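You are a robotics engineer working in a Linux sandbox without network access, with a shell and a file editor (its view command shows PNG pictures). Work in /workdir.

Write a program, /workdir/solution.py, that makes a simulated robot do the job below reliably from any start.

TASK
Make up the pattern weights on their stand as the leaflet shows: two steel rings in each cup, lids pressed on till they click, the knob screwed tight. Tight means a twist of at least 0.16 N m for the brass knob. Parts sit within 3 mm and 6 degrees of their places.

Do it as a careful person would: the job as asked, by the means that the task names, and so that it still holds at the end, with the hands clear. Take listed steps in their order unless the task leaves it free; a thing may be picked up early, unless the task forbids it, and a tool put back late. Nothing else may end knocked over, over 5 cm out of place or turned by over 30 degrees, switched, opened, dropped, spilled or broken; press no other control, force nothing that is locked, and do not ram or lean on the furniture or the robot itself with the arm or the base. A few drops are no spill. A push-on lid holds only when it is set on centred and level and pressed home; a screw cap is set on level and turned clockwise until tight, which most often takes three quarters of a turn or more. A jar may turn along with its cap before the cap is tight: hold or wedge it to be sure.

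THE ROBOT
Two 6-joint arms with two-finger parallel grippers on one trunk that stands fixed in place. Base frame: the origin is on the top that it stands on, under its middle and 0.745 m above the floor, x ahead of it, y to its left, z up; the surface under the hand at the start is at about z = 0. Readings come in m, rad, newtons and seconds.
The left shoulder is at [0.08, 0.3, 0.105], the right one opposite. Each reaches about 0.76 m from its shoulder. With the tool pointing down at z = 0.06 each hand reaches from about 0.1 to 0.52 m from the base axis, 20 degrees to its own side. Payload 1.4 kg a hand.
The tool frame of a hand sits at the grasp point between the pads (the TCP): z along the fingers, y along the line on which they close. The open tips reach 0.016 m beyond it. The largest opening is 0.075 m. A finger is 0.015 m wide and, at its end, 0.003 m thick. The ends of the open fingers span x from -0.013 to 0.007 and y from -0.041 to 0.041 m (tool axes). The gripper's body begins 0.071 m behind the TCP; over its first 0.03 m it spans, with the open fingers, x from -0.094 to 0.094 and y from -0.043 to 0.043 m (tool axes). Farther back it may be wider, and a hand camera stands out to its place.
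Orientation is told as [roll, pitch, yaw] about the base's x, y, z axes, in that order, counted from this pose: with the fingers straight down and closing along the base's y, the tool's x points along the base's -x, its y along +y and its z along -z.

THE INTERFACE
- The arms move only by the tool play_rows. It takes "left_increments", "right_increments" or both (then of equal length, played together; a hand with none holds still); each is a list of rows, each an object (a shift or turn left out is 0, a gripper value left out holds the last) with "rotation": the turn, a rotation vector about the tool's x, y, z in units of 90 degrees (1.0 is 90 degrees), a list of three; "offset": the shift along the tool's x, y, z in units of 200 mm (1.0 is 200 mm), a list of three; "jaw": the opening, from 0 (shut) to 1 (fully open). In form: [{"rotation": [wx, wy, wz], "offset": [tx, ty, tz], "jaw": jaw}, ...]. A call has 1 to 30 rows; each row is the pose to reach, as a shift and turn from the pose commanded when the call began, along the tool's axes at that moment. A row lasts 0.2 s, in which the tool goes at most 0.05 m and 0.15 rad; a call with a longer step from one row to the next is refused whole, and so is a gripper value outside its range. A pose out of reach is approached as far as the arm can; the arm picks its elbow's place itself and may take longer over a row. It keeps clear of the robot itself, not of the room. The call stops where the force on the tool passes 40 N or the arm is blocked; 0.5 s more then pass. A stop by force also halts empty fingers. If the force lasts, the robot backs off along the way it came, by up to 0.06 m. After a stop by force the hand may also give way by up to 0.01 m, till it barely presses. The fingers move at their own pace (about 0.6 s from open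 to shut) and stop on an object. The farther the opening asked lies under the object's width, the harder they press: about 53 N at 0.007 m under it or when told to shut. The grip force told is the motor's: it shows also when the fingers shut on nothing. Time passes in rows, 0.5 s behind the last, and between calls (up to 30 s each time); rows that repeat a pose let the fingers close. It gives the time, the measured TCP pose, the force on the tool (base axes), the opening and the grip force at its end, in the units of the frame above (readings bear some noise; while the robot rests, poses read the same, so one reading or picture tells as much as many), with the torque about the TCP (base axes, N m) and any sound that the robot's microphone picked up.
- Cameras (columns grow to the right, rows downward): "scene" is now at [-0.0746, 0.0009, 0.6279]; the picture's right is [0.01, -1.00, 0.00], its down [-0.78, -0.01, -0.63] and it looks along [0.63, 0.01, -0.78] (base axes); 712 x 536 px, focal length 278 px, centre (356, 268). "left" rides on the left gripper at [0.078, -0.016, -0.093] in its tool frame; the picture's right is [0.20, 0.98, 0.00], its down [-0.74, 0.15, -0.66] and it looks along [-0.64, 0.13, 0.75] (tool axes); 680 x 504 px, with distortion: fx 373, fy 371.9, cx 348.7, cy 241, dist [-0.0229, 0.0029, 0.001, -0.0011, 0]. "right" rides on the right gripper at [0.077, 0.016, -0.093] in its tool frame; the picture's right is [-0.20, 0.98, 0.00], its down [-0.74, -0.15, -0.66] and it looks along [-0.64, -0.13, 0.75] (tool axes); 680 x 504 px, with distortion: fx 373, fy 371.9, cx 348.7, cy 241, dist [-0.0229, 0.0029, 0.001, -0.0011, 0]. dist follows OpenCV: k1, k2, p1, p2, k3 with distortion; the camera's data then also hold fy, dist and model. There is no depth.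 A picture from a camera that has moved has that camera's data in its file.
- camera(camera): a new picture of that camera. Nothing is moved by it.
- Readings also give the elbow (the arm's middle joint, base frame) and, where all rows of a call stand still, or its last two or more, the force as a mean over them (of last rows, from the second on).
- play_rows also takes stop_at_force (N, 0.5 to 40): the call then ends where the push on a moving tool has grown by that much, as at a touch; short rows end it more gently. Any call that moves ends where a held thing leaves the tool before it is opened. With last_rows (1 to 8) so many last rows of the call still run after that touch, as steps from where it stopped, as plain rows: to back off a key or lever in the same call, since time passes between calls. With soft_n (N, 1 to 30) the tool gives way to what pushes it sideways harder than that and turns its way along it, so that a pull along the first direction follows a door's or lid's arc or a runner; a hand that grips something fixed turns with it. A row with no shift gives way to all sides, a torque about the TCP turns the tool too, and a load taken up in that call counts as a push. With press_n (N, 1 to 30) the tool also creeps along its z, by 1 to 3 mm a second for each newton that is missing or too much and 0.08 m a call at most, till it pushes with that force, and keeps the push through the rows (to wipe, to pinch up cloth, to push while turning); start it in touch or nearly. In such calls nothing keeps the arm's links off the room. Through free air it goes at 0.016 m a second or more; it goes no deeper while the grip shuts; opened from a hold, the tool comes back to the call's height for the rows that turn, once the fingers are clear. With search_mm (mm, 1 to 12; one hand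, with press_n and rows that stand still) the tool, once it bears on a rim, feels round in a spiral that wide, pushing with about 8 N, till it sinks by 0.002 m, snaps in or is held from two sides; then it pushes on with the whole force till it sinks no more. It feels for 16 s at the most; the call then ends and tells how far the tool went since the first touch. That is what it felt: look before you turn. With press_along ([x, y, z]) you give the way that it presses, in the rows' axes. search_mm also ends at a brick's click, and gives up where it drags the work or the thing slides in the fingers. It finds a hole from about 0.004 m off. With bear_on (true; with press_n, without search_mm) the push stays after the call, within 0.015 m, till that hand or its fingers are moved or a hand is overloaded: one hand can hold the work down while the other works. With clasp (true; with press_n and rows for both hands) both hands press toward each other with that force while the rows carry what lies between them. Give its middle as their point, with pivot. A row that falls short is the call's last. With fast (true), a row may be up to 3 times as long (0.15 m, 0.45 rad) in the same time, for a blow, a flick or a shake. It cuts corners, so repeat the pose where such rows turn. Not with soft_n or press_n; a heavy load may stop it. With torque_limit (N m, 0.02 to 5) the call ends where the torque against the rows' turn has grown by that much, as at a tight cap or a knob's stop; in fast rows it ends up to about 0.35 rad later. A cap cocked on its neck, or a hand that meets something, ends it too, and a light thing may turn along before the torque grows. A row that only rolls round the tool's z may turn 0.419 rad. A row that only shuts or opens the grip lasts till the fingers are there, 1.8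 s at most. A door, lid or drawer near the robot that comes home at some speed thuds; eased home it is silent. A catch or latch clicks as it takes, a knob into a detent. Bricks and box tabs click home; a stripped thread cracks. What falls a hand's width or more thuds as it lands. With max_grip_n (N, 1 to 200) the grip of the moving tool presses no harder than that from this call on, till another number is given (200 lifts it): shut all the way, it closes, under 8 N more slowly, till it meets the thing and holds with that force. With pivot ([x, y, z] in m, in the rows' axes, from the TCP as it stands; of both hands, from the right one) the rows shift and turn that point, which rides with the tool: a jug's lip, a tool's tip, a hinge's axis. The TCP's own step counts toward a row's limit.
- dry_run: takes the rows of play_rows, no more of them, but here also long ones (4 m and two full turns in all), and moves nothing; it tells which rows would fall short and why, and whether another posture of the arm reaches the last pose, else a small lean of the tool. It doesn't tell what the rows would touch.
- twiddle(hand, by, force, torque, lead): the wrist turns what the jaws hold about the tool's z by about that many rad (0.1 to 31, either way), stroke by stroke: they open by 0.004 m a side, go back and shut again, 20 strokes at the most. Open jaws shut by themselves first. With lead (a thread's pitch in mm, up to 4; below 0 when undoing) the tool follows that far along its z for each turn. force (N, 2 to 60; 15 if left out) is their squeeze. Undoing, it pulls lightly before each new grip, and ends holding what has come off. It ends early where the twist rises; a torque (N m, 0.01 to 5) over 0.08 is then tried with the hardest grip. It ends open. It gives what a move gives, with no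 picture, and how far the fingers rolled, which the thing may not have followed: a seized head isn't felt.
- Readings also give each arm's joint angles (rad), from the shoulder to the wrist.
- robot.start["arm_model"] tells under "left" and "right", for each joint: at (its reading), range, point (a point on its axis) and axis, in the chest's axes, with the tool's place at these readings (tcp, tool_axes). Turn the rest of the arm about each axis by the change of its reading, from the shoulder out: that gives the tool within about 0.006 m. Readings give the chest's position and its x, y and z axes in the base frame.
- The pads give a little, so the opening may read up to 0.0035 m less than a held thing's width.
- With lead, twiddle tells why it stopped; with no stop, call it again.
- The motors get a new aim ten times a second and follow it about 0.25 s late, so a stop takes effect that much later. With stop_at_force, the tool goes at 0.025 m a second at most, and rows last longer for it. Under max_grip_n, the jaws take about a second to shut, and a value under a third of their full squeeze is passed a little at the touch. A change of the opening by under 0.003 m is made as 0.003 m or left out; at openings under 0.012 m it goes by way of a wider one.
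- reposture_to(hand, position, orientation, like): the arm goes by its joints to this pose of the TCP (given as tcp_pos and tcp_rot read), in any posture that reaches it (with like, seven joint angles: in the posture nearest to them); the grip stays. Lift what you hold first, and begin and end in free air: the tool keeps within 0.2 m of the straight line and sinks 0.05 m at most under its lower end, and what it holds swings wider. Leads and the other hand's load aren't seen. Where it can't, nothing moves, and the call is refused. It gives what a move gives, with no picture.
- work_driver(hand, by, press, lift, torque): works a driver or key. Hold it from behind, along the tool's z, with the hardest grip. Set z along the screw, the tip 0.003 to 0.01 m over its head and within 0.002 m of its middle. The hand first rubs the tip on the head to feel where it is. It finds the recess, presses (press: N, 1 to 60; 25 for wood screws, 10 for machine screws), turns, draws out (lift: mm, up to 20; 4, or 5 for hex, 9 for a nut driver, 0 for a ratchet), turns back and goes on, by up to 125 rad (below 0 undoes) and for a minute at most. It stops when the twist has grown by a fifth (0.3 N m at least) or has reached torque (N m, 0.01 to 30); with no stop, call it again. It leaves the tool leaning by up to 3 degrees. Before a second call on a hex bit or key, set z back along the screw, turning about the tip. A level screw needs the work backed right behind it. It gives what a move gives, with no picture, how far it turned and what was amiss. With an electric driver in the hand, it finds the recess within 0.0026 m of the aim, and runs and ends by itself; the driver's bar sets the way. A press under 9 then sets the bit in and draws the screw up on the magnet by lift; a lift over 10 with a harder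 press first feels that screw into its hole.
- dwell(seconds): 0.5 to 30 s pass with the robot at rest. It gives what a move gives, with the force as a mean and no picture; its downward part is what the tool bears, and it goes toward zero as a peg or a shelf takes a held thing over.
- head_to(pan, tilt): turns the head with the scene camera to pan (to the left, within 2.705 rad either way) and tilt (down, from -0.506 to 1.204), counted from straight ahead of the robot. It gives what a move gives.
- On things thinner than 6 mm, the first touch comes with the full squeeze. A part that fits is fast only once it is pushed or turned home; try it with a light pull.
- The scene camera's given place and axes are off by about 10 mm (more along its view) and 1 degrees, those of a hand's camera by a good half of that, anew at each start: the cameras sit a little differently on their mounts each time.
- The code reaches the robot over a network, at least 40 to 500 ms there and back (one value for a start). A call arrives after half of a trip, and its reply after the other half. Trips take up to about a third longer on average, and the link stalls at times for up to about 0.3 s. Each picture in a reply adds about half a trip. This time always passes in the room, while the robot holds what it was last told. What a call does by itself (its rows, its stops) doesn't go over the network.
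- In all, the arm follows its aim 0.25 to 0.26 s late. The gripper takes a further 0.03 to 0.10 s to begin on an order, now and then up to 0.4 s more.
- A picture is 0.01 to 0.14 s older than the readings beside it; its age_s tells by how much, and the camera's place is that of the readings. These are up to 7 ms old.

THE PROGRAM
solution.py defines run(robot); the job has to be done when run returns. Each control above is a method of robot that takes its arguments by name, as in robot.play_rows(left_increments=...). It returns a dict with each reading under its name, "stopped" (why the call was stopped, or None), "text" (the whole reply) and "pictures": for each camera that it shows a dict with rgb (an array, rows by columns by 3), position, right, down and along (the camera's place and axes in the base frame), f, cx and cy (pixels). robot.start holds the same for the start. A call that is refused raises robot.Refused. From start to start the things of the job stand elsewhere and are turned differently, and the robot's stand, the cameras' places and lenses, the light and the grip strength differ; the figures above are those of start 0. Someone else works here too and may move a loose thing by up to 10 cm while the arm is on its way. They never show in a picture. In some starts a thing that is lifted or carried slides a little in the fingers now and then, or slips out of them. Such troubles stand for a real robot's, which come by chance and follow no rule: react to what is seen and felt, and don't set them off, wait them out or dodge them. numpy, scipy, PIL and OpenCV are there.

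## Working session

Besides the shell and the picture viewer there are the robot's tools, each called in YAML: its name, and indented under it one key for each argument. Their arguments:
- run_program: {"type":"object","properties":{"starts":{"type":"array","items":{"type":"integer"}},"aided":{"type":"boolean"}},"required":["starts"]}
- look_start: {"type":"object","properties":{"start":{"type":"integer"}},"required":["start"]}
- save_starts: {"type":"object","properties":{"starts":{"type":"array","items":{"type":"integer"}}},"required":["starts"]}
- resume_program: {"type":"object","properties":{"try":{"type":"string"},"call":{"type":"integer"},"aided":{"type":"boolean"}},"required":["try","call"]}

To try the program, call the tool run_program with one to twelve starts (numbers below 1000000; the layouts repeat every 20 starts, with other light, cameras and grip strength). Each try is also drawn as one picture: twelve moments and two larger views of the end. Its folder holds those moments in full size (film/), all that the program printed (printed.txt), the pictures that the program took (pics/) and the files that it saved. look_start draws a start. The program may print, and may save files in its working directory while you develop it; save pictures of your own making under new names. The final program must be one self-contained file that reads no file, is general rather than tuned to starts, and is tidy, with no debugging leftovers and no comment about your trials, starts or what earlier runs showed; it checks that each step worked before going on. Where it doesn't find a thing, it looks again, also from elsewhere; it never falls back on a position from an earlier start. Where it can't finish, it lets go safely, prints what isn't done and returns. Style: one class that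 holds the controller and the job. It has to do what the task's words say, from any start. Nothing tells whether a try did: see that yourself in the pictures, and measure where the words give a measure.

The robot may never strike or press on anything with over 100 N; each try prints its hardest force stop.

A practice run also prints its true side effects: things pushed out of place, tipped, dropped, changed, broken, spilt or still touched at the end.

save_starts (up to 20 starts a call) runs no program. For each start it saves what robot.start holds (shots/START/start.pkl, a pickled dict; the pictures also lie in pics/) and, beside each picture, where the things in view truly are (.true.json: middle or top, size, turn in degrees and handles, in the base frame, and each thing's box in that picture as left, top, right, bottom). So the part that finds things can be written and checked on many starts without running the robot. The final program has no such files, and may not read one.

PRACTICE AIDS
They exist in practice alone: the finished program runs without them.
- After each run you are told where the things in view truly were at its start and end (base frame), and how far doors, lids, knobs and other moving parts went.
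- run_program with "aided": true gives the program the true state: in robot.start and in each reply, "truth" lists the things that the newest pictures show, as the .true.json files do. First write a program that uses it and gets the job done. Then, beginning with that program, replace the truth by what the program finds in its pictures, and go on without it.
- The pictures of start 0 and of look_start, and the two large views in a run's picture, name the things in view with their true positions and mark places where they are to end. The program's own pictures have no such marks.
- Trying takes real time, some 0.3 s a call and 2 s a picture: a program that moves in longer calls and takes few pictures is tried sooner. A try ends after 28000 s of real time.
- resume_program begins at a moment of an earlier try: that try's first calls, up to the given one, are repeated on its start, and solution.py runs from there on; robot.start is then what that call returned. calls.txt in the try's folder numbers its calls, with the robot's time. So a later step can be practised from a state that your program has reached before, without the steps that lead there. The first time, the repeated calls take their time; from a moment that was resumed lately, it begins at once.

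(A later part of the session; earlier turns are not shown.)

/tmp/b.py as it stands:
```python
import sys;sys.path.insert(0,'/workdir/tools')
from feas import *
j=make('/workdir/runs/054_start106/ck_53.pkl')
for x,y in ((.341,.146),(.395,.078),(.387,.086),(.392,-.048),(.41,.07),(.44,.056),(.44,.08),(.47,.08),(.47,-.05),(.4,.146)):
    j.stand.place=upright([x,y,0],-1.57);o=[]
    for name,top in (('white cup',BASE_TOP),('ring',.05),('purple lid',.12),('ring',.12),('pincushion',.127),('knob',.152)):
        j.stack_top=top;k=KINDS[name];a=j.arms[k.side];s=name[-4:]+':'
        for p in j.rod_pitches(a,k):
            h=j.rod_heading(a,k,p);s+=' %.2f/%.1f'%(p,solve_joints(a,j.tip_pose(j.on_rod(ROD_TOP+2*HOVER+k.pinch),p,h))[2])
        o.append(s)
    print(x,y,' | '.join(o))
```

```bash
cd /workdir; cat src/b.py
```

```text
# ---------------------------------------------------------------- the controller and the job

class PatternWeights:
    """Controls both arms and makes up the weights."""

    def __init__(self, robot):
        self.robot = robot
        self.reply = robot.start
        self.arms = {side: self.make_arm(side) for side in ('left', 'right')}
        self.greens = {}
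        self.things = []
        self.sightings = []
        self.stand = None
        self.stack_top = BASE_TOP
        self.trays = []
        self.failed_grips = []
        self.failed_presses = []
        self.done = []
        self.cup_turn = 0.0
        self.open_lids = 0
        self.stud = None
        self.knob_turned = 0.0

    def make_arm(self, side):
        model, mirror = self.reply['arm_model'][side], 1 if side == 'right' else -1
        chest = axes_pose(self.reply['chest position'], self.reply['chest axes'])
        axes = np.array(model['axis'])[JOINTS] @ chest[:3, :3].T
        arm = SimpleNamespace(
            side=side, mirror=mirror, errors=USUAL_ERRORS.copy(), mount_prior=None,
            held=None, jaw=FULL_OPENING,
            zero=np.array(model['at'])[JOINTS], limits=np.array(model['range'])[JOINTS],
            points=apply(chest, np.array(model['point'])[JOINTS]),
            axes=axes / np.linalg.norm(axes, axis=1, keepdims=True),
            tool=chest @ axes_pose(model['tcp'], model['tool_axes']),
            mount=axes_pose([0.0773, 0.016 * mirror, -0.0933],
                            [(-0.2027 * mirror, 0.9792, 0), (-0.7385, -0.1529 * mirror, -0.6567),
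                             (-0.6431, -0.133 * mirror, 0.7541)]))
        arm.told_mount = np.linalg.inv(self.read_pose(arm)) @ make_view(self.reply['pictures'][side]).camera
        self.rest_aim(arm)
        return arm

    # ------------------------------------------------------------ readings and motion

    def listen(self, reply):
        """Counts the lids that are heard to click home or to spring open."""
        heard = ' '.join(line for line in reply['text'].splitlines() if line.startswith('heard'))
        self.open_lids = max(self.open_lids + heard.count('pop') - heard.count('snap') - heard.count('click'), 0)
        return reply

    def read_pose(self, arm):
        roll, pitch, yaw = self.reply[f'{arm.side}_tcp_rot']
        return hand_pose(self.reply[f'{arm.side}_tcp_pos'], -pitch, yaw, roll)

    def joints(self, arm, read_pose=None):
        """The joint readings, made finer by the tool pose that was read with them."""
        target = self.read_pose(arm) if read_pose is None else read_pose
        joints = np.array(self.reply[f'{arm.side}_joint angles'])[JOINTS]
        return joints + joint_step(arm, joints, target)[0]

    def tool(self, arm):
        return tool_pose(arm, self.joints(arm) - arm.errors[PLAY] * arm.trailing)

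    def other(self, arm):
        return self.arms['left' if arm.side == 'right' else 'right']

    def opening(self, arm):
        return self.reply[f'{arm.side}_opening']

    def rest_aim(self, arm):
        """After a stop the robot counts its next rows from where the arm has got to."""
        arm.aim = self.joints(arm)
        arm.command = chain(arm, arm.aim)[0]
        arm.trailing = np.zeros(6)

    def play(self, arm, path, lead=True, **options):
        """Sends rows that lead through the sets of joint angles; tells whether all of them were played."""
        commands, speed = [arm.command], 3 if options.get('fast') else 1
        for joints in path:
            arm.trailing = np.clip(arm.trailing + (joints - arm.aim) / 0.006, -1, 1) * lead
            arm.aim = joints
            arm.command = chain(arm, joints + (TRAIL + arm.errors[PLAY]) * arm.trailing)[0]
            commands += glide(commands[-1], arm.command, 0.049 * speed, 0.148 * speed)
        for first in range(0, len(commands) - 1, 30):
            rows = [{'offset': (step[:3, 3] / 0.2).tolist(), 'jaw': arm.jaw / FULL_OPENING,
                     'rotation': (turn_between(np.eye(4), step) / (np.pi / 2)).tolist()}
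                    for step in np.linalg.inv(commands[first]) @ commands[first + 1:first + 31]]
            self.reply = self.listen(self.robot.play_rows(**{f'{arm.side}_increments': rows}, **options))
            if self.reply['stopped'] or 'as far as the arm can' in self.reply['text']:
                self.rest_aim(arm)
                return False
        return True

    @staticmethod
    def swing_path(arm, start, end, pace=0.03):
        """Joint angles, one set a row, that ease from start to end."""
        tools = [chain(arm, joints)[0] for joints in np.linspace(start, end, 9)]
        need = max(max(np.linalg.norm(b[:3, 3] - a[:3, 3]), 0.3 * np.linalg.norm(turn_between(a, b)))
                   for a, b in zip(tools, tools[1:]))
        count = int(np.ceil(8 * need / pace)) + 1
        strides = np.r_[0.5, np.ones(count - 1), 0.5]
        return [start + (end - start) * share for share in np.cumsum(strides) / strides.sum()] + [end]

    def line(self, arm, target, pace=0.015, **options):
        """Moves the tool straight to the target; tells whether it got there unstopped."""
        path = [arm.aim]
        for tool in glide(tool_pose(arm, arm.aim), target, pace, pace / 0.15):
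            path.append(solve_joints(arm, tool, path[-1], 0.0))
            if path[-1] is None:
                return False
        return self.play(arm, path[1:] + path[-1:], **options)

    def shift(self, arm, offset, **options):
        return self.line(arm, pose(offset) @ tool_pose(arm, arm.aim), **options)

    def settle(self, arm, target, within=0.0012):
        """Brings the tool to a nearby target, with a dying shake that frees the joints of friction."""
        for _ in range(3):
            goal = solve_joints(arm, target, arm.aim, 0.0)
            if goal is None:
                return False
            sway = tip_slopes(arm, goal) * [[1], [1], [2]]
            stroke = min(TRAIL * list(product((1, -1), repeat=6)), key=lambda way: np.linalg.norm(sway @ way))
            shake = [goal + stroke * size * (-1) ** (row // 2) for row, size in enumerate(np.linspace(2.0, 0.5, 18))]
            if not self.play(arm, self.swing_path(arm, arm.aim, goal)[:-2] + shake + [goal], lead=False):
                return False
            arm.command = chain(arm, (goal + self.joints(arm)) / 2)[0]
            if np.linalg.norm(self.tool(arm)[:3, 3] - target[:3, 3]) < within:
                break
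        return True

    def set_jaw(self, arm, opening, **options):
        arm.jaw = float(np.clip(opening, 0, FULL_OPENING))
        self.play(arm, [arm.aim] * 3, **options)

    def obstacles(self, skip=None):
        """Upright cylinders (x, y, radius, top) around what stands on the table."""
        found = [(0, 0, 9, 0.013)]
        found += [(*thing.place[:2, 3], thing.kind.radius, thing.place[2, 3] + thing.kind.height)
                  for thing in self.things if thing is not skip]
        if self.stand:
            centre = self.stand.place[:2, 3]
            found += [(*centre, 0.008, ROD_TOP), (*centre, 0.033, self.stack_top)]
            found += [(*apply(self.stand.place, [x, y, 0])[:2], 0.047, BASE_TOP)
                      for x in (-0.063, 0, 0.063) for y in (-0.032, 0.032)]
        return np.array(found)

    @staticmethod
    def clearance(tool, balls, obstacles):
        centres = apply(tool, balls[:, :3])[:, None]
        beside = np.maximum(flat_distance(centres[..., :2], obstacles[:, :2]) - obstacles[:, 2], 0)
        above = np.maximum(centres[..., 2] - obstacles[:, 3], 0)
        return (np.hypot(beside, above) - balls[:, 3:]).min()

    def hand_gap(self, arm, tool):
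        """The room between this hand, at a pose, and the other hand with all that is under it."""
        centres = apply(tool_pose(self.other(arm), self.other(arm).aim), HAND_BALLS[:, :3])
        return min(self.clearance(tool, HAND_BALLS, np.array([[x, y, 0, z]])) - radius
                   for (x, y, z), radius in zip(centres, HAND_BALLS[:, 3]))

    @staticmethod
    def camera_room(arm, joints):
        """How far the camera, on its stalk, is from the arm's own base."""
        return flat_distance((chain(arm, joints)[0] @ arm.mount)[:3, 3], arm.points[0])

    @staticmethod
    def mast_room(tool):
        beside = np.cross(apply(tool, WRIST_BALLS[:, :3]) - MAST_FOOT, MAST_LEAN)
        return (np.linalg.norm(beside, axis=1) - WRIST_BALLS[:, 3]).min() - MAST_RADIUS

    def own_room(self, arm, joints):
        """The room that a hand has to spare toward the robot itself."""
        return min(self.camera_room(arm, joints) - 0.13, self.mast_room(chain(arm, joints)[0]))

    def reachable(self, arm, target, bend=0.55):
        """Joint angles for a pose, with the elbow bent enough for the arm to follow well, or None."""
        joints = solve_joints(arm, target)
        return joints if joints is not None and joints[2] > bend and self.own_room(arm, joints) > 0 else None

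    def swing(self, arm, goal):
        """Swings the arm to these joint angles, by way of a raised posture where needed."""
        obstacles = self.obstacles()
        start = arm.aim
        up, down = np.r_[start[0], RAISED], np.r_[goal[0], RAISED]
        paths, scores = [], []
        for stops in ([goal], [up, goal], [down, goal], [up, down, goal]):
            path = sum((self.swing_path(arm, a, b) for a, b in zip([start] + stops, stops)), [])
            tools = [tool_pose(arm, joints) for joints in [start] + path]
            gaps = np.array([(self.clearance(tool, HAND_BALLS, obstacles), self.hand_gap(arm, tool),
                              self.own_room(arm, joints)) for tool, joints in zip(tools, [start] + path)])
            wanted = np.minimum([0.025, 0.025, 0], gaps[[0, -1]].min(0) - 0.002)
            paths.append(path)
            scores.append(np.minimum(gaps.min(0) - wanted, 0) @ [1, 1, 0.5])
            if scores[-1] == 0:
                break
        return self.play(arm, paths[int(np.argmax(scores))]) and self.catch_up(arm)

    def catch_up(self, arm, within=0.003):
        """Where a free hand has come to rest well off its aim, it goes on from there to the aim."""
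        here, goal = self.joints(arm), arm.aim
        if np.linalg.norm(tip_slopes(arm, goal) @ (here - goal)) < within:
            return True
        arm.aim, arm.command = here, chain(arm, here + (TRAIL + arm.errors[PLAY]) * arm.trailing)[0]
        return self.play(arm, self.swing_path(arm, here, goal))

    def travel(self, arm, target):
        goal = solve_joints(arm, target, margin=0.02)
        return goal is not None and self.swing(arm, goal)

    def park(self, arm):
        goal = np.r_[-0.9, RAISED]
        if np.abs(goal - arm.aim).max() > 0.05:
            self.swing(arm, goal)

    def vantage(self, arm, point, pitch, swivel=0.0, distance=0.24, lift=0.0, wary=False):
        """Joint angles, as near to the wish as can be, from which the camera sees a point.

        The point shows beyond the fingertips, or with lift so many radians nearer to them;
        where there is no room for that, it shows off to one side or farther up the picture.
        A wary hand stays above the rod or well away from it, as the stand may have been moved.
        """
        obstacles = self.obstacles()
        changes = sorted(product(np.arange(-0.75, 0.5, 0.15), np.arange(-1.6, 1.7, 0.2), (-0.05, 0, 0.05)),
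                         key=lambda change: np.abs(change) @ [2, 1, 6])
        glances = [(lift, 0.0), (lift, 0.5), (lift, -0.5), (-0.12, 0.0), (-0.12, 0.5), (-0.12, -0.5)]
        for (rise, aside), room, (lean, turn, farther) in product(glances, (0.04, 0.026), changes):
            heading, slant = bearing(arm, point) + swivel + turn, pitch + lean + 0.4 + rise
            eye = point + (distance + farther) * (np.cos(slant) * UP - np.sin(slant) * toward(heading))
            target = hand_pose((0, 0, 0), pitch + lean, heading + aside)
            target[:3, 3] = eye - apply(target, arm.mount[:3, 3])
            if wary and target[2, 3] < ROD_TOP + 0.025 and flat_distance(target[:3, 3], point) < 0.155:
                continue
            if (flat_distance(eye, arm.points[0]) > 0.12 and self.hand_gap(arm, target) > room
                    and self.clearance(target, HAND_BALLS, obstacles) > 0.03):
                joints = self.reachable(arm, target)
                if joints is not None:
                    return joints
        return None

    # ------------------------------------------------------------ seeing

    def scene_view(self):
        view = make_view(self.listen(self.robot.camera(camera='scene'))['pictures']['scene'])
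        self.greens.setdefault('scene', table_green(view))
        return view

    def hand_view(self, arm):
        view = make_view(self.listen(self.robot.camera(camera=arm.side))['pictures'][arm.side])
        view.joints = self.joints(arm, view.camera @ np.linalg.inv(arm.told_mount))
        view.trailing = arm.trailing
        view.tool = tool_pose(arm, view.joints - arm.errors[PLAY] * arm.trailing)
        if arm.mount_prior is None:
            self.find_mount(arm, view)
        view.camera = camera_pose(arm, view.joints, view.trailing)[0]
        view = without(view, cover(view, self.finger_solids(arm, view.tool), 4))
        view.hidden[415:] = True
        if arm.side not in self.greens:
            self.greens[arm.side] = table_green(view)
        return view

    def finger_solids(self, arm, tool, sides=(1, -1)):
        half = [0, self.opening(arm) / 2, 0]
        return [apply(tool, (solid + half) * [1, side, 1]) for solid in FINGER_SOLIDS for side in sides]

    def find_mount(self, arm, view):
        """Finds how the camera sits on the hand from where it sees the fingers."""
        view.camera = arm.mount
        fingers, eye = finger_shape(self.opening(arm), arm.mirror), arm.mount[:3, 3]
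        right, down, along = arm.mount[:3, :3].T
        starts = search(view, fingers, [pose(along * depth) for depth in np.linspace(-0.012, 0.012, 7)],
                        shift_grid((right, 0.016, 0.0007), (down, 0.016, 0.0007)))
        fit = best_fit(view, fingers, np.eye(4), starts[:3], ERROR_SPREAD[SEAT], (8, 5, 3, 2, 2), eye)
        correction = np.linalg.inv(fit.place)
        arm.errors[SEAT] = np.r_[apply(correction, eye) - eye, turn_between(np.eye(4), correction)]
        arm.mount_prior = arm.errors[SEAT].copy(), fit.certainty

    @staticmethod
    def fit_part(view, kind, point, doubt=1.0, reach=0.012):
        """Fits a part that stands near the point; doubt widens the spread of height and tilt."""
        ray = point - view.camera[:3, 3]
        step = 2.2 * np.linalg.norm(ray) / view.focal[0]
        shifts = shift_grid(((1, 0, 0), reach, step), ((0, 1, 0), reach, step))
        yaws = np.arange(0, kind.period, SIXTH / 8) if kind.period else [0.0]
        starts = search(view, kind.shape, [upright([*point[:2], TRAY_FLOOR], yaw) for yaw in yaws], shifts)
        if starts:
            deeper = [pose(ray / ray[2] * 0.001 * doubt * k) @ starts[0] for k in (-3, -1.5, 0, 1.5, 3)]
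            starts = search(view, kind.shape, deeper, shifts[np.abs(shifts).max(1) < 0.004])[:3]
        spread = [0.01, 0.01, 0.002 * doubt, 0.008 * doubt, 0.008 * doubt, 0.1]
        return best_fit(view, kind.shape, None, starts, spread)

    @staticmethod
    def fit_near(view, model, places, reach, leeway):
        """Fits a shape that is at one of the places, but for its height, which is known within reach."""
        starts = search(view, model, places, shift_grid((UP, reach, 0.0005), (view.camera[:3, 0], 0.003, 0.0005)))
        return best_fit(view, model, None, starts[:3], [leeway, leeway, 0.003, 0.02, 0.02, 0.1])

    def parts_in(self, view, green, doubt, names):
        """Those of the named parts that a view shows clearly, each with its fit."""
        fits = [(name, self.fit_part(view, kind, point, doubt))
                for hue, point, _ in colour_spots(view, green) for name, kind in KINDS.items()
                if name in names and kind.hue == hue and np.linalg.norm(point - view.camera[:3, 3]) < 0.4]
        taken, found = [], []
        for name, fit in sorted(fits, key=lambda entry: -support(entry[1])):
            kind = KINDS[name]
            if (fit.quality < 0.7 or not shows_rims(view, kind.shape, fit.place)
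                    or name == ('knob' if shows_hole(view, fit.place) else 'upturned knob')
                    or any(flat_distance(fit.place[:3, 3], point) < 0.03 for point in taken)):
                continue
            taken.append(fit.place[:3, 3])
            if seen_share(view, kind.shape, fit.place) > 0.5 and green_around(view, green, kind, fit.place) > 0.3:
                found.append((name, fit))
        return found

    def note_part(self, name, place):
        """Enters a part in the map, or gives the entry that it already has."""
        for thing in self.things:
            if thing.name == name and flat_distance(thing.place[:3, 3], place[:3, 3]) < 0.03:
                return thing
        thing = SimpleNamespace(name=name, kind=KINDS[name], place=upright([*place[:2, 3], TRAY_FLOOR], yaw_of(place)))
        self.things.append(thing)
        return thing

    def fit_stand(self, view, reach, doubt=1.0, place=None):
        """Fits the stand within reach of a place, by default where it was last known to be."""
        model, place = stand_shape(self.stack_top), self.stand.place if place is None else place
        if self.stack_top > BASE_TOP:
            stack = apply(place, lathe([(31, BASE_TOP / MM), (31, self.stack_top / MM)]))
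            rod = [apply(place, solid) for solid in model.solids[1:]]
            view = without(view, cover(view, [stack]) & ~cover(view, rod, 6))
        step = max(0.001, reach / 24)
        places = [pose(rise * doubt * UP) @ place @ upright((0, 0, 0), yaw)
                  for rise in (-0.002, 0, 0.002) for yaw in np.array([-1, 0, 1]) * reach]
        starts = search(view, model, places, shift_grid(((1, 0, 0), reach, step), ((0, 1, 0), reach, step)))
        spread = [reach, reach, 0.002 * doubt, 0.006 * doubt, 0.006 * doubt, 2 * reach]
        return best_fit(view, model, place, starts[:3], spread, (6, 4, 3, 2, 2))

    def spot_stand(self):
        """Finds the stand roughly, with the scene camera and the arms out of its way."""
        for arm in self.arms.values():
            self.park(arm)
        view = self.scene_view()
        score, place = stand_spot(view, self.greens['scene'])
        if score < 0.4:
            raise RuntimeError('the stand is not to be seen')
        self.stand = SimpleNamespace(kind=None, place=place)
        return view

    def view_stand(self, arm, pitch, swivel, doubt):
        """A view of the whole stand and its fit; a stand that was moved is sought anew."""
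        for needed in (0.68, 0.62, 0.55):
            goal = self.vantage(arm, self.stand.place[:3, 3] + 0.04 * UP, pitch, swivel, 0.33, 0.2, wary=True)
            if goal is not None and self.swing(arm, goal):
                view = self.hand_view(arm)
                fit = self.fit_stand(view, 0.05, doubt)
                if fit.quality > needed:
                    return view, fit
            self.spot_stand()
            swivel += 0.15
        raise RuntimeError('the stand could not be measured')

    # ------------------------------------------------------------ calibration

    def sight(self, arm, view, fits):
        """Takes a view, with the things that were fitted in it, into the calibration."""
        self.sightings.append(SimpleNamespace(arm=arm, view=view, pairs=self.paired(fits), jitter=np.zeros(6)))
        view.slopes = None
        self.adjust()

    @staticmethod
    def paired(fits):
        """The matches of the good fits, each turned into the frame that its thing has in the map."""
        pairs = []
        for thing, fit in fits:
            if fit.quality > 0.68 and fit.count > 25:
                turned = yaw_of(fit.place) - yaw_of(thing.place)
                if thing.kind is None or thing.kind.period:
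                    turned -= wrap(turned, SIXTH)
                fit.matches[0].points = apply(upright((0, 0, 0), turned), fit.matches[0].points)
                pairs.append((thing, fit.matches[0]))
        return pairs

    def review_sightings(self):
        """Fits everything anew in each view, now that the cameras' places are nearly known."""
        spread = [0.003, 0.003, 0.002, 0.005, 0.005, 0.02]
        for sighting in self.sightings:
            view = sighting.view
            models = [(thing, stand_shape(BASE_TOP)) for thing, _ in sighting.pairs if thing.kind is None]
            models += [(thing, thing.kind.shape) for thing in self.things]
            sighting.pairs = self.paired([
                (thing, refine([view], model, thing.place, spread, (3, 2, 2))) for thing, model in models
                if seen_share(view, model, thing.place) > 0.5
                and np.linalg.norm(thing.place[:3, 3] - view.camera[:3, 3]) < 0.42])
        self.adjust()
        confirmed = [thing for sighting in self.sightings for thing, _ in sighting.pairs]
        self.things = [thing for thing in self.things if any(thing is other for other in confirmed)]

    def adjust(self):
        """Fits the arms' errors and the things' places to all sightings, and drops false ones."""
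        while True:
            for _ in range(4):
                misfits = self.adjust_once()
            worst = max(misfits, key=lambda misfit: misfit[0], default=(0.0,))
            if worst[0] < 2.0:
                return
            worst[1].pairs = [pair for pair in worst[1].pairs if pair is not worst[2]]

    def adjust_once(self):
        arms = list(self.arms.values())
        things = list({id(thing): thing for s in self.sightings for thing, _ in s.pairs}.values())
        sizes = [len(USUAL_ERRORS)] * len(arms) + [3] * len(things) + [6] * len(self.sightings)
        owners = arms + things + self.sightings
        columns = {id(owner): slice(end - size, end) for owner, size, end in zip(owners, sizes, np.cumsum(sizes))}
        normal, pull, misfits = np.eye(sum(sizes)), np.zeros(sum(sizes)), []
        for arm in arms:
            certainty, expected = np.diag(ERROR_SPREAD ** -2), USUAL_ERRORS.copy()
            at_rest = np.c_[(twist_basis(-arm.tool[:3, 3]) @ chain(arm, arm.zero)[1])[:3], np.eye(3, 15)]
            certainty += at_rest.T @ at_rest / 0.008 ** 2
            if arm.mount_prior:
                expected[SEAT], certainty[SEAT, SEAT] = arm.mount_prior
            normal[columns[id(arm)], columns[id(arm)]] = certainty
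            pull[columns[id(arm)]] = certainty @ (expected - arm.errors)
        for sighting in self.sightings:
            own = columns[id(sighting)]
            normal[own, own], pull[own] = np.diag(VIEW_SPREAD ** -2), -sighting.jitter / VIEW_SPREAD ** 2
            camera, by_errors = camera_pose(sighting.arm, sighting.view.joints, sighting.view.trailing)
            sighting.view.camera = twist(sighting.jitter, camera[:3, 3]) @ camera
            for pair in sighting.pairs:
                thing, match = pair
                errors, slopes = edge_errors(match, thing.place)
                basis = np.zeros((6, len(pull)))
                basis[:, columns[id(sighting.arm)]] = -by_errors
                basis[:, own] = -twist_basis(camera[:3, 3])
                basis[:, columns[id(thing)]] = twist_basis(thing.place[:3, 3])[:, [0, 1, 5]]
                if thing.kind and not thing.kind.period:
                    basis[:, columns[id(thing)].stop - 1] = 0
                weighted = slopes.T * match.weights / 4
                normal += basis.T @ (weighted @ slopes) @ basis
                pull += basis.T @ (weighted @ errors)
                misfits.append((np.sqrt(np.average(errors ** 2, weights=match.weights)), sighting, pair))
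        step = np.linalg.solve(normal, pull)
        for arm in arms:
            arm.errors += step[columns[id(arm)]]
        for sighting in self.sightings:
            sighting.jitter += step[columns[id(sighting)]]
        for thing in things:
            x, y, yaw = step[columns[id(thing)]]
            thing.place = upright(thing.place[:3, 3] + [x, y, 0], yaw_of(thing.place) + yaw)
        return misfits

    def calibrate(self):
        """Learns the errors of each arm from views of its tray and of the stand, and maps the parts."""
        for arm in self.arms.values():
            self.play(arm, self.swing_path(arm, arm.aim, np.r_[arm.aim[0], RAISED]))
        spots = colour_spots(self.spot_stand(), self.greens['scene'])
        spots = np.array([point for _, point, score in spots if score > 0.55])
        for arm in self.arms.values():
            middle = np.median(spots[(self.stand.place[1, 3] - spots[:, 1]) * arm.mirror > 0.08], 0)
            self.trays.append(middle)
            for pitch, swivel, distance, doubt in ((0.0, 0.0, 0.26, 5), (0.3, 0.4, 0.24, 5),
                                                   (0.3, -0.4, 0.24, 3), (0.65, 0.0, 0.22, 2)):
                goal = self.vantage(arm, middle + [0, swivel / 8, 0], pitch, swivel, distance, 0.2 - pitch / 6)
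                if goal is not None and self.swing(arm, goal):
                    view = self.hand_view(arm)
                    self.sight(arm, view, [(self.note_part(name, fit.place), fit)
                                           for name, fit in self.parts_in(view, self.greens[arm.side], doubt, STEPS)])
            for index, (pitch, swivel) in enumerate(((0.35, 0.0), (0.5, 0.6), (0.5, -0.6))):
                view, fit = self.view_stand(arm, pitch, swivel, 2)
                if flat_distance(fit.place[:3, 3], self.stand.place[:3, 3]) > (0.01 if index else 0.025):
                    self.stand = SimpleNamespace(kind=None, place=upright([*fit.place[:2, 3], 0], yaw_of(fit.place)))
                self.sight(arm, view, [(self.stand, fit)])
            self.park(arm)
        self.review_sightings()
        self.sightings.clear()
```

```bash
cd /workdir; sed -n 1,360p src/c.py
```

```text
    # ------------------------------------------------------------ finding things again

    def look_around(self, arm, point):
        """Maps the parts near a point from two sides, which also tells how high they lie."""
        seen = []
        for swivel in (0.5, -0.5):
            goal = self.vantage(arm, point, 0.3, swivel, 0.23, 0.08)
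            if goal is not None and self.swing(arm, goal):
                view = self.hand_view(arm)
                seen += [(name, sighted(view, fit.place[:3, 3]), fit)
                         for name, fit in self.parts_in(view, self.greens[arm.side], 3, KINDS)]
        for name, (centre, _), fit in sorted(seen, key=lambda entry: entry[2].quality):
            if flat_distance(centre, self.on_rod(0)) > 0.03:
                rays = [ray for other, ray, _ in seen if other == name and flat_distance(ray[0], centre) < 0.02]
                place = upright(blend(*rays, (TRAY_FLOOR / 2 * UP, np.outer(UP, UP) / 0.004 ** 2)), yaw_of(fit.place))
                self.things = [thing for thing in self.things if flat_distance(thing.place[:3, 3], centre) > 0.025]
                self.note_part(name, place).place = place
        self.park(arm)

    def mapped(self, name):
        """The parts of this name in the map, also toppled ones."""
        return [thing for thing in self.things if thing.name.endswith(name)]

    def seek(self, name, last_seen):
        """Looks for a part that the map lacks: where its colour shows, and where it was last."""
        known = len(self.mapped(name))
        for arm in self.arms.values():
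            self.park(arm)
        taken = np.array([thing.place[:3, 3] for thing in self.things] + [self.on_rod(0)])
        spots = [point for hue, point, _ in colour_spots(self.scene_view(), self.greens['scene'])
                 if hue == KINDS[name].hue and flat_distance(taken, point).min() > 0.035]
        spots = sorted(spots, key=lambda point: flat_distance(point, last_seen))
        around = [last_seen + 0.09 * toward(angle) for angle in np.arange(4) * np.pi / 2]
        self.debug('say', 'seek', name, last_seen * 1e3, len(spots), *np.array(spots[:3]) * 1e3)
        for point in spots[:1] + [last_seen] + spots[1:5] + around + self.trays:
            self.look_around(self.arms['left' if point[1] > self.on_rod(0)[1] else 'right'], point * [1, 1, 0])
            if len(self.mapped(name)) > known:
                return

    def complete_map(self):
        """Seeks the parts that the first views missed, so that no hand runs into them."""
        for name, kind in KINDS.items():
            if len(self.mapped(name)) < STEPS[len(self.done):].count(name):
                self.seek(name, self.trays[kind.side == 'right'])

    def seek_stand(self, arm):
        """Finds the stand anew, with the camera of an empty hand."""
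        self.spot_stand()
        for swivel in (0.4, -0.4):
            fit = self.view_stand(arm, 0.45, swivel, 1)[1]
            self.stand.place = upright([*fit.place[:2, 3], 0], yaw_of(fit.place))

    # ------------------------------------------------------------ taking a part

    @staticmethod
    def tip_pose(point, pitch, heading):
        """The tool pose that has the tips of the pads at the point."""
        tool = hand_pose((0, 0, 0), pitch, heading)
        tool[:3, 3] = point - apply(tool, FINGERTIP)
        return tool

    def grip_pose(self, kind, place, pitch, heading):
        return self.tip_pose(place[:3, 3] + kind.pinch * UP, pitch, heading)

    @staticmethod
    def lowest_tip(pitch):
        """How low the fingertips get on the rod before its top meets the gripper."""
        return ROD_TOP + 0.003 - (FINGERTIP[2] + ROOT_PLATE) / np.cos(pitch)

    def on_rod(self, height):
        return self.stand.place[:3, 3] + height * UP

    def rod_headings(self, arm, turn=None):
        """Headings of the hand at the rod, the best first; a hexagon's turn on the stand narrows them."""
        straight = bearing(arm, self.on_rod(0))
        if turn is None:
            return straight + np.array([0, 0.25, -0.25, 0.5, -0.5])
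        nearest = wrap(yaw_of(self.stand.place) + turn + np.pi / 2 - straight, SIXTH)
        return straight + np.array([nearest, nearest - np.sign(nearest) * SIXTH])

    def rod_heading(self, arm, kind, pitch, bend=0.55):
        """The best heading with which a part, held at this pitch, goes over the rod and down it."""
        for heading in self.rod_headings(arm, self.cup_turn if kind.period else None):
            tips = [self.on_rod(height + kind.pinch) for height in (ROD_TOP + 2 * HOVER, self.stack_top)]
            if all(self.reachable(arm, self.tip_pose(tip, pitch, heading), bend) is not None for tip in tips):
                return heading
        return None

    def rod_pitches(self, arm, kind):
        """Pitches that suit the rod, first those that spare some reach and bring the part nearest to its place."""
        def drawbacks(pitch):
            return (self.rod_heading(arm, kind, pitch, 0.8) is None,
                    max(self.lowest_tip(pitch) - kind.pinch - self.stack_top, 0), abs(pitch - 0.69))
        return [pitch for pitch in sorted((0.62, 0.7, 0.76, 0.85), key=drawbacks)
                if self.rod_heading(arm, kind, pitch) is not None]

    def failed_headings(self, thing):
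        return [heading for point, heading in self.failed_grips if flat_distance(point, thing.place[:3, 3]) < 0.03]

    def plan_grip(self, arm, thing, pitches):
        """The best grip that keeps fingers and camera off the other things, or None."""
        kind, straight = thing.kind, bearing(arm, thing.place[:3, 3])
        if kind.period:
            turns = wrap(yaw_of(thing.place) + np.pi / 2 - straight, kind.period) + kind.period * np.arange(-2, 3)
        else:
            turns = np.arange(-1.6, 1.7, 0.16)
        obstacles, plans = self.obstacles(skip=thing), []
        half = [0, kind.width / 2 + GAP, 0, 0]
        fingers = np.vstack([(FINGER_BALLS + half) * [1, side, 1, 1] for side in (1, -1)])
        for (rank, pitch), heading in product(enumerate(pitches), straight + turns):
            tool = self.grip_pose(kind, thing.place, pitch, heading)
            gap = min(self.clearance(tool, fingers, obstacles[1:]), self.clearance(tool, BODY_BALLS, obstacles))
            failures = sum(abs(wrap(heading - tried)) < 0.4 for tried in self.failed_headings(thing))
            if gap > 0.002:
                cost = 0.3 * rank + abs(heading - straight) + 150 * max(0.007 - gap, 0) + 2 * failures
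                plans.append(SimpleNamespace(cost=cost, arm=arm, thing=thing, pitch=pitch, heading=heading, tool=tool))
        for plan in sorted(plans, key=lambda plan: plan.cost):
            if all(self.reachable(arm, pose(rise * UP) @ plan.tool) is not None for rise in (0, 0.06)):
                return plan
        return None

    def plan_fetch(self, things, pitches=None):
        """The best grip on one of the things at one of the pitches, by default those that suit the rod."""
        kind = things[0].kind
        for arm in (self.arms[kind.side], self.other(self.arms[kind.side])):
            plans = [self.plan_grip(arm, thing, pitches or self.rod_pitches(arm, kind)) for thing in things]
            plans = [plan for plan in plans if plan]
            if plans:
                return min(plans, key=lambda plan: plan.cost + 5 * plan.thing.place[0, 3])
        return None

    def look_down_on(self, arm, thing, pitch, heading):
        """Brings the hand just over a part, as upright as can be; tells whether it got there."""
        top, obstacles = thing.place[:3, 3] + (thing.kind.height + 0.03) * UP, self.obstacles()
        for lean in (0.3, 0.45, 0.6, pitch):
            above = self.tip_pose(top, min(lean, pitch), heading)
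            if (self.clearance(above, BODY_BALLS, obstacles) > 0.01
                    and all(self.reachable(arm, pose(rise * UP) @ above) is not None for rise in (0, 0.02))):
                break
        return self.travel(arm, pose(0.02 * UP) @ above) and self.line(arm, above)

    def take(self, arm, thing, pitch, heading):
        """Measures a part from two slants, grips it and lifts it; tells whether it is held."""
        kind = thing.kind
        arm.jaw = min(kind.width + 2 * GAP, FULL_OPENING)
        if not self.look_down_on(arm, thing, pitch, heading):
            return False
        view = self.hand_view(arm)
        fit = self.fit_part(view, kind, thing.place[:3, 3])
        self.debug('hover', view, thing, fit)
        if fit.quality < (0.45 if self.failed_headings(thing) else 0.58):
            return False
        estimates = [(thing.place[:3, 3], MAP_CERTAINTY / 4), sighted(view, fit.place[:3, 3])]
        thing.place = upright(blend(*estimates), yaw_of(fit.place))
        if kind.period:
            heading += wrap(yaw_of(thing.place) + np.pi / 2 - heading, kind.period)
        rise = (kind.height - kind.pinch + 0.008) * UP
        clear = pose(rise) @ self.grip_pose(kind, thing.place, pitch, heading)
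        if not self.line(arm, clear) or not self.settle(arm, clear):
            return False
        view = self.hand_view(arm)
        fit = self.fit_near(view, kind.shape, [thing.place], 0.005, 0.002)
        self.debug('hover', view, thing, fit)
        if fit.quality > 0.55:
            thing.place = upright(blend(*estimates, sighted(view, fit.place[:3, 3])), yaw_of(thing.place))
        self.debug('placed', thing)
        if not self.straddle(arm, self.grip_pose(kind, thing.place, pitch, heading), rise, heading):
            return False
        self.set_jaw(arm, 0.0, max_grip_n=FIRM_GRIP)
        origin = upright(thing.place[:3, 3], heading + np.pi / 2)
        arm.held = SimpleNamespace(name=thing.name, kind=kind, origin=origin, pitch=pitch, bias=np.zeros(3),
                                   in_hand=np.linalg.inv(self.tool(arm)) @ origin)
        arm.held.in_hand[1, 3] = 0.0
        return self.holds(arm) and self.shift(arm, 0.06 * UP) and self.holds(arm)

    def straddle(self, arm, grip, rise, heading):
        """Lowers the open fingers each side of a part, anew where they come to rest off the grip."""
        allowance = -0.0007 * (UP + toward(heading))
        for attempt in range(3):
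            target = pose(allowance) @ grip
            if attempt or flat_distance(self.tool(arm)[:3, 3], target[:3, 3]) > 0.002:
                self.settle(arm, pose(rise) @ target)
            self.line(arm, target, stop_at_force=10)
            self.debug('grip', arm, None, grip)
            ahead, _, above = (apply(self.tool(arm), FINGERTIP) - apply(grip, FINGERTIP)) @ upright(UP, heading)[:3, :3]
            if abs(ahead + 0.0007) < 0.0025 and above < 0.002:
                return True
            allowance = allowance - 0.5 * ahead * toward(heading)
            self.line(arm, pose(rise) @ target)
        return False

    def holds(self, arm):
        return abs(self.opening(arm) - arm.held.kind.width) < 0.005

    def release(self, arm):
        self.set_jaw(arm, arm.held.kind.width + 2 * GAP)
        arm.held = None

    def free_spots(self, arm):
        """Free places for the held part, where it can be gripped for the rod, each with its tool pose.

        For a toppled part the hand leans back, which tips it onto its next side.
        """
        held, obstacles = arm.held, self.obstacles()[1:]
        grid, hues, seen = table_map(self.scene_view(), 0.0)
        green, seen = hue_names(hues, self.greens['scene']) == 'green', seen & (grid[..., 0] > 0.15)
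        spots = sorted(grid[::8, ::8][share_under(disc(0.06, 61), green, seen)[::8, ::8] > 0.97],
                       key=lambda spot: abs(flat_distance(spot, arm.points[0]) - 0.33)
                       + 0.3 * flat_distance(spot, self.on_rod(0)))
        choices = [(upright(spot, bearing(arm, spot) + np.pi / 2), 0.02) for spot in spots]
        if held.name in STEPS and green[flat_distance(grid, held.origin[:3, 3]) < 0.02].mean() > 0.9:
            choices.insert(0, (held.origin, -1.0))
        for place, room in choices:
            tool = self.grip_pose(held.kind, place, held.pitch - 0.03, yaw_of(place) - np.pi / 2)
            if held.name not in STEPS:
                tool = self.tip_pose(place[:3, 3] + 0.017 * UP, -0.5, bearing(arm, place[:3, 3]) - 1.25 * arm.mirror)
            if (self.clearance(tool, HAND_BALLS, obstacles) > room
                    and all(self.reachable(arm, pose(rise * UP) @ tool) is not None for rise in (0, 0.06))
                    and self.plan_fetch([SimpleNamespace(kind=held.kind, place=place)])):
                yield place, tool

    def put_down(self, arm):
        """Sets the held part down, where it came from or on another free spot, and lets go of it."""
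        self.park(self.other(arm))
        self.park(arm)
        for place, tool in islice(self.free_spots(arm), 4):
            if self.travel(arm, pose(0.06 * UP) @ tool):
                self.line(arm, pose(-0.002 * UP) @ tool, stop_at_force=8)
            self.debug('say', 'put down', place[:3, 3] * 1e3, (self.tool(arm) - tool)[:3, 3] * 1e3)
            miss = (self.tool(arm) - tool)[:3, 3]
            arrived = flat_distance(miss, 0) < 0.02 and miss[2] < 0.012
            if arrived and arm.held.name in STEPS:
                self.note_part(arm.held.name, place).place = pose(miss) @ place
            if arrived or not self.holds(arm):
                self.release(arm)
            self.shift(arm, 0.06 * UP)
            if arm.held is None:
                return
        raise RuntimeError(f'there is no free spot for the {arm.held.name}')

    def fetch(self, name):
        """Gets a part into a hand so that it can go onto the rod, and gives that hand."""
        for _ in range(9):
            if not self.mapped(name):
                self.seek(name, self.trays[KINDS[name].side == 'right'])
            things = self.mapped(name)
            if not things:
                continue
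            toppled = things[0].name != name
            direct = None if toppled else self.plan_fetch(things)
            plan = direct or self.plan_fetch(things, (0.76, 0.62) if toppled else (0.45, 0.25, 0.0))
            if plan is None:
                break
            arm, thing = plan.arm, plan.thing
            self.debug('say', 'fetch', name, arm.side, thing.place[:3, 3] * 1e3, plan.pitch, round(np.degrees(plan.heading)))
            self.park(self.other(arm))
            taken = self.take(arm, thing, plan.pitch, plan.heading)
            self.things = [other for other in self.things if other is not thing]
            if taken and direct:
                return arm
            if taken:
                self.put_down(arm)
                continue
            self.debug('say', 'TAKE FAILED', self.opening(arm))
            self.failed_grips.append((thing.place[:3, 3], plan.heading))
            if arm.held:
                self.release(arm)
            self.shift(arm, 0.05 * UP)
            self.seek(name, thing.place[:3, 3])
        raise RuntimeError(f'the {name} could not be found or gripped')

    # ------------------------------------------------------------ threading

    def see_held(self, arm):
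        """A view by the hand's own camera, which tells how the part sits in the fingers now."""
        view, held = self.hand_view(arm), arm.held
        guess, tip = view.tool @ held.in_hand, apply(view.tool, FINGERTIP)
        across, forward, up = guess[:3, :3].T
        model = HELD_LID if held.kind.shape is LID else held.kind.shape
        shifts, fits = shift_grid((up, 0.007, 0.0005), (across, 0.001, 0.0005)), []
        for angle in np.arange(-5, 6) * 0.08:
            tipped = twist(np.r_[0, 0, 0, across * angle], tip) @ guess
            starts = search(view, model, [pose(depth * MM * forward) @ tipped for depth in range(-6, 7, 3)], shifts)
            fits.append(best_fit(view, model, guess, starts[:1 if angle else 5],
                                 [0.001, 0.003, 0.005, 0.2, 0.01, 0.01], (3, 2, 2)))
        fit = max(fits, key=lambda fit: support(fit) - 0.3 * fit.count * np.linalg.norm(turn_between(guess, fit.place)))
        if fit.quality > 0.6:
            place = fit.place.copy()
            place[:3, 3] = blend((guess[:3, 3], MAP_CERTAINTY / 2), sighted(view, place[:3, 3]))
            held.in_hand = np.linalg.inv(view.tool) @ place
        return view, fit

    def see_held_from_side(self, arm):
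        """A view of the held part by the other hand's camera."""
        view, tool, model = self.hand_view(self.other(arm)), self.tool(arm), arm.held.kind.shape
        near_side = np.sign(apply(np.linalg.inv(tool), view.camera[:3, 3])[1])
        view = without(view, cover(view, self.finger_solids(arm, tool, [near_side]), 3))
        guess = tool @ arm.held.in_hand
        shifts = shift_grid(*((axis, 0.006, 0.0005) for axis in view.camera[:3, :2].T))
        return view, best_fit(view, model, guess, search(view, model, [guess], shifts),
                              [0.003] * 3 + [0.01] * 3, (3, 2, 2))

    def watch(self, arm):
        """Puts the idle hand's camera where it sees the rod from the side."""
        goal = self.vantage(arm, self.on_rod(0.155), 0.6, 0.0, 0.28, 0.15, wary=True)
        arm.jaw = FULL_OPENING
        if goal is not None:
            self.swing(arm, goal)

    def measure_miss(self, arm):
        """How far the held part is from the rod's top, by two cameras that look across each other.

        It is None where neither of them sees both the part and the stand.
        """
        misses = []
        for view, part in (self.see_held(arm), self.see_held_from_side(arm)):
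            place = part.place if part.quality > 0.6 else self.tool(arm) @ arm.held.in_hand
            stand = self.fit_stand(without(view, cover(view, [apply(place, arm.held.kind.shape.solids[0])])), 0.006)
            self.debug('miss', view, part, stand)
            if part.quality > 0.6 and stand.quality > 0.6:
                point, certainty = sighted(view, part.place[:3, 3])
                misses.append((point - apply(stand.place, ROD_TOP * UP), certainty))
        expected = apply(self.tool(arm), arm.held.in_hand[:3, 3]) - self.on_rod(ROD_TOP) - arm.held.bias
        return blend((expected, MAP_CERTAINTY / 4), *misses) if misses else None

    def over_rod(self, arm, heading, height):
        """The tool pose that has the held part level on the rod's axis, so high over its top."""
        part = upright(self.on_rod(ROD_TOP + height) + arm.held.bias, heading + np.pi / 2)
        return part @ np.linalg.inv(arm.held.in_hand)

    def aim(self, arm):
        """Brings the held part just over the rod and centres it; gives the hand's heading, or None."""
        heading = self.rod_heading(arm, arm.held.kind, arm.held.pitch)
        self.park(self.other(arm))
        if heading is None or not self.travel(arm, self.over_rod(arm, heading, 2 * HOVER)):
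            return None
        self.watch(self.other(arm))
        self.settle(arm, self.over_rod(arm, heading, HOVER), 0.003)
        for _ in range(4):
            miss = self.measure_miss(arm) if self.holds(arm) else None
            if miss is None:
                return None
            part = self.tool(arm) @ arm.held.in_hand
            arm.held.bias = part[:3, 3] - miss - self.on_rod(ROD_TOP)
            self.debug('aim', arm, miss, part)
            if flat_distance(miss, 0) > 0.001 or tilt_of(part) > 0.04:
                if not self.settle(arm, self.over_rod(arm, heading, HOVER), 0.001):
                    return None
            if flat_distance(miss, 0) < 0.0035 and tilt_of(part) < 0.12:
                return heading
        return None

    def held_height(self, arm):
        """How high the held part's underside is over the rod's top."""
        return apply(self.tool(arm), arm.held.in_hand[:3, 3])[2] - arm.held.bias[2] - ROD_TOP

    def lower(self, arm, heading, height):
        """Lowers the held part along the rod; tells whether it got there freely."""
        unstopped = self.line(arm, self.over_rod(arm, heading, height), 0.008, stop_at_force=10)
```

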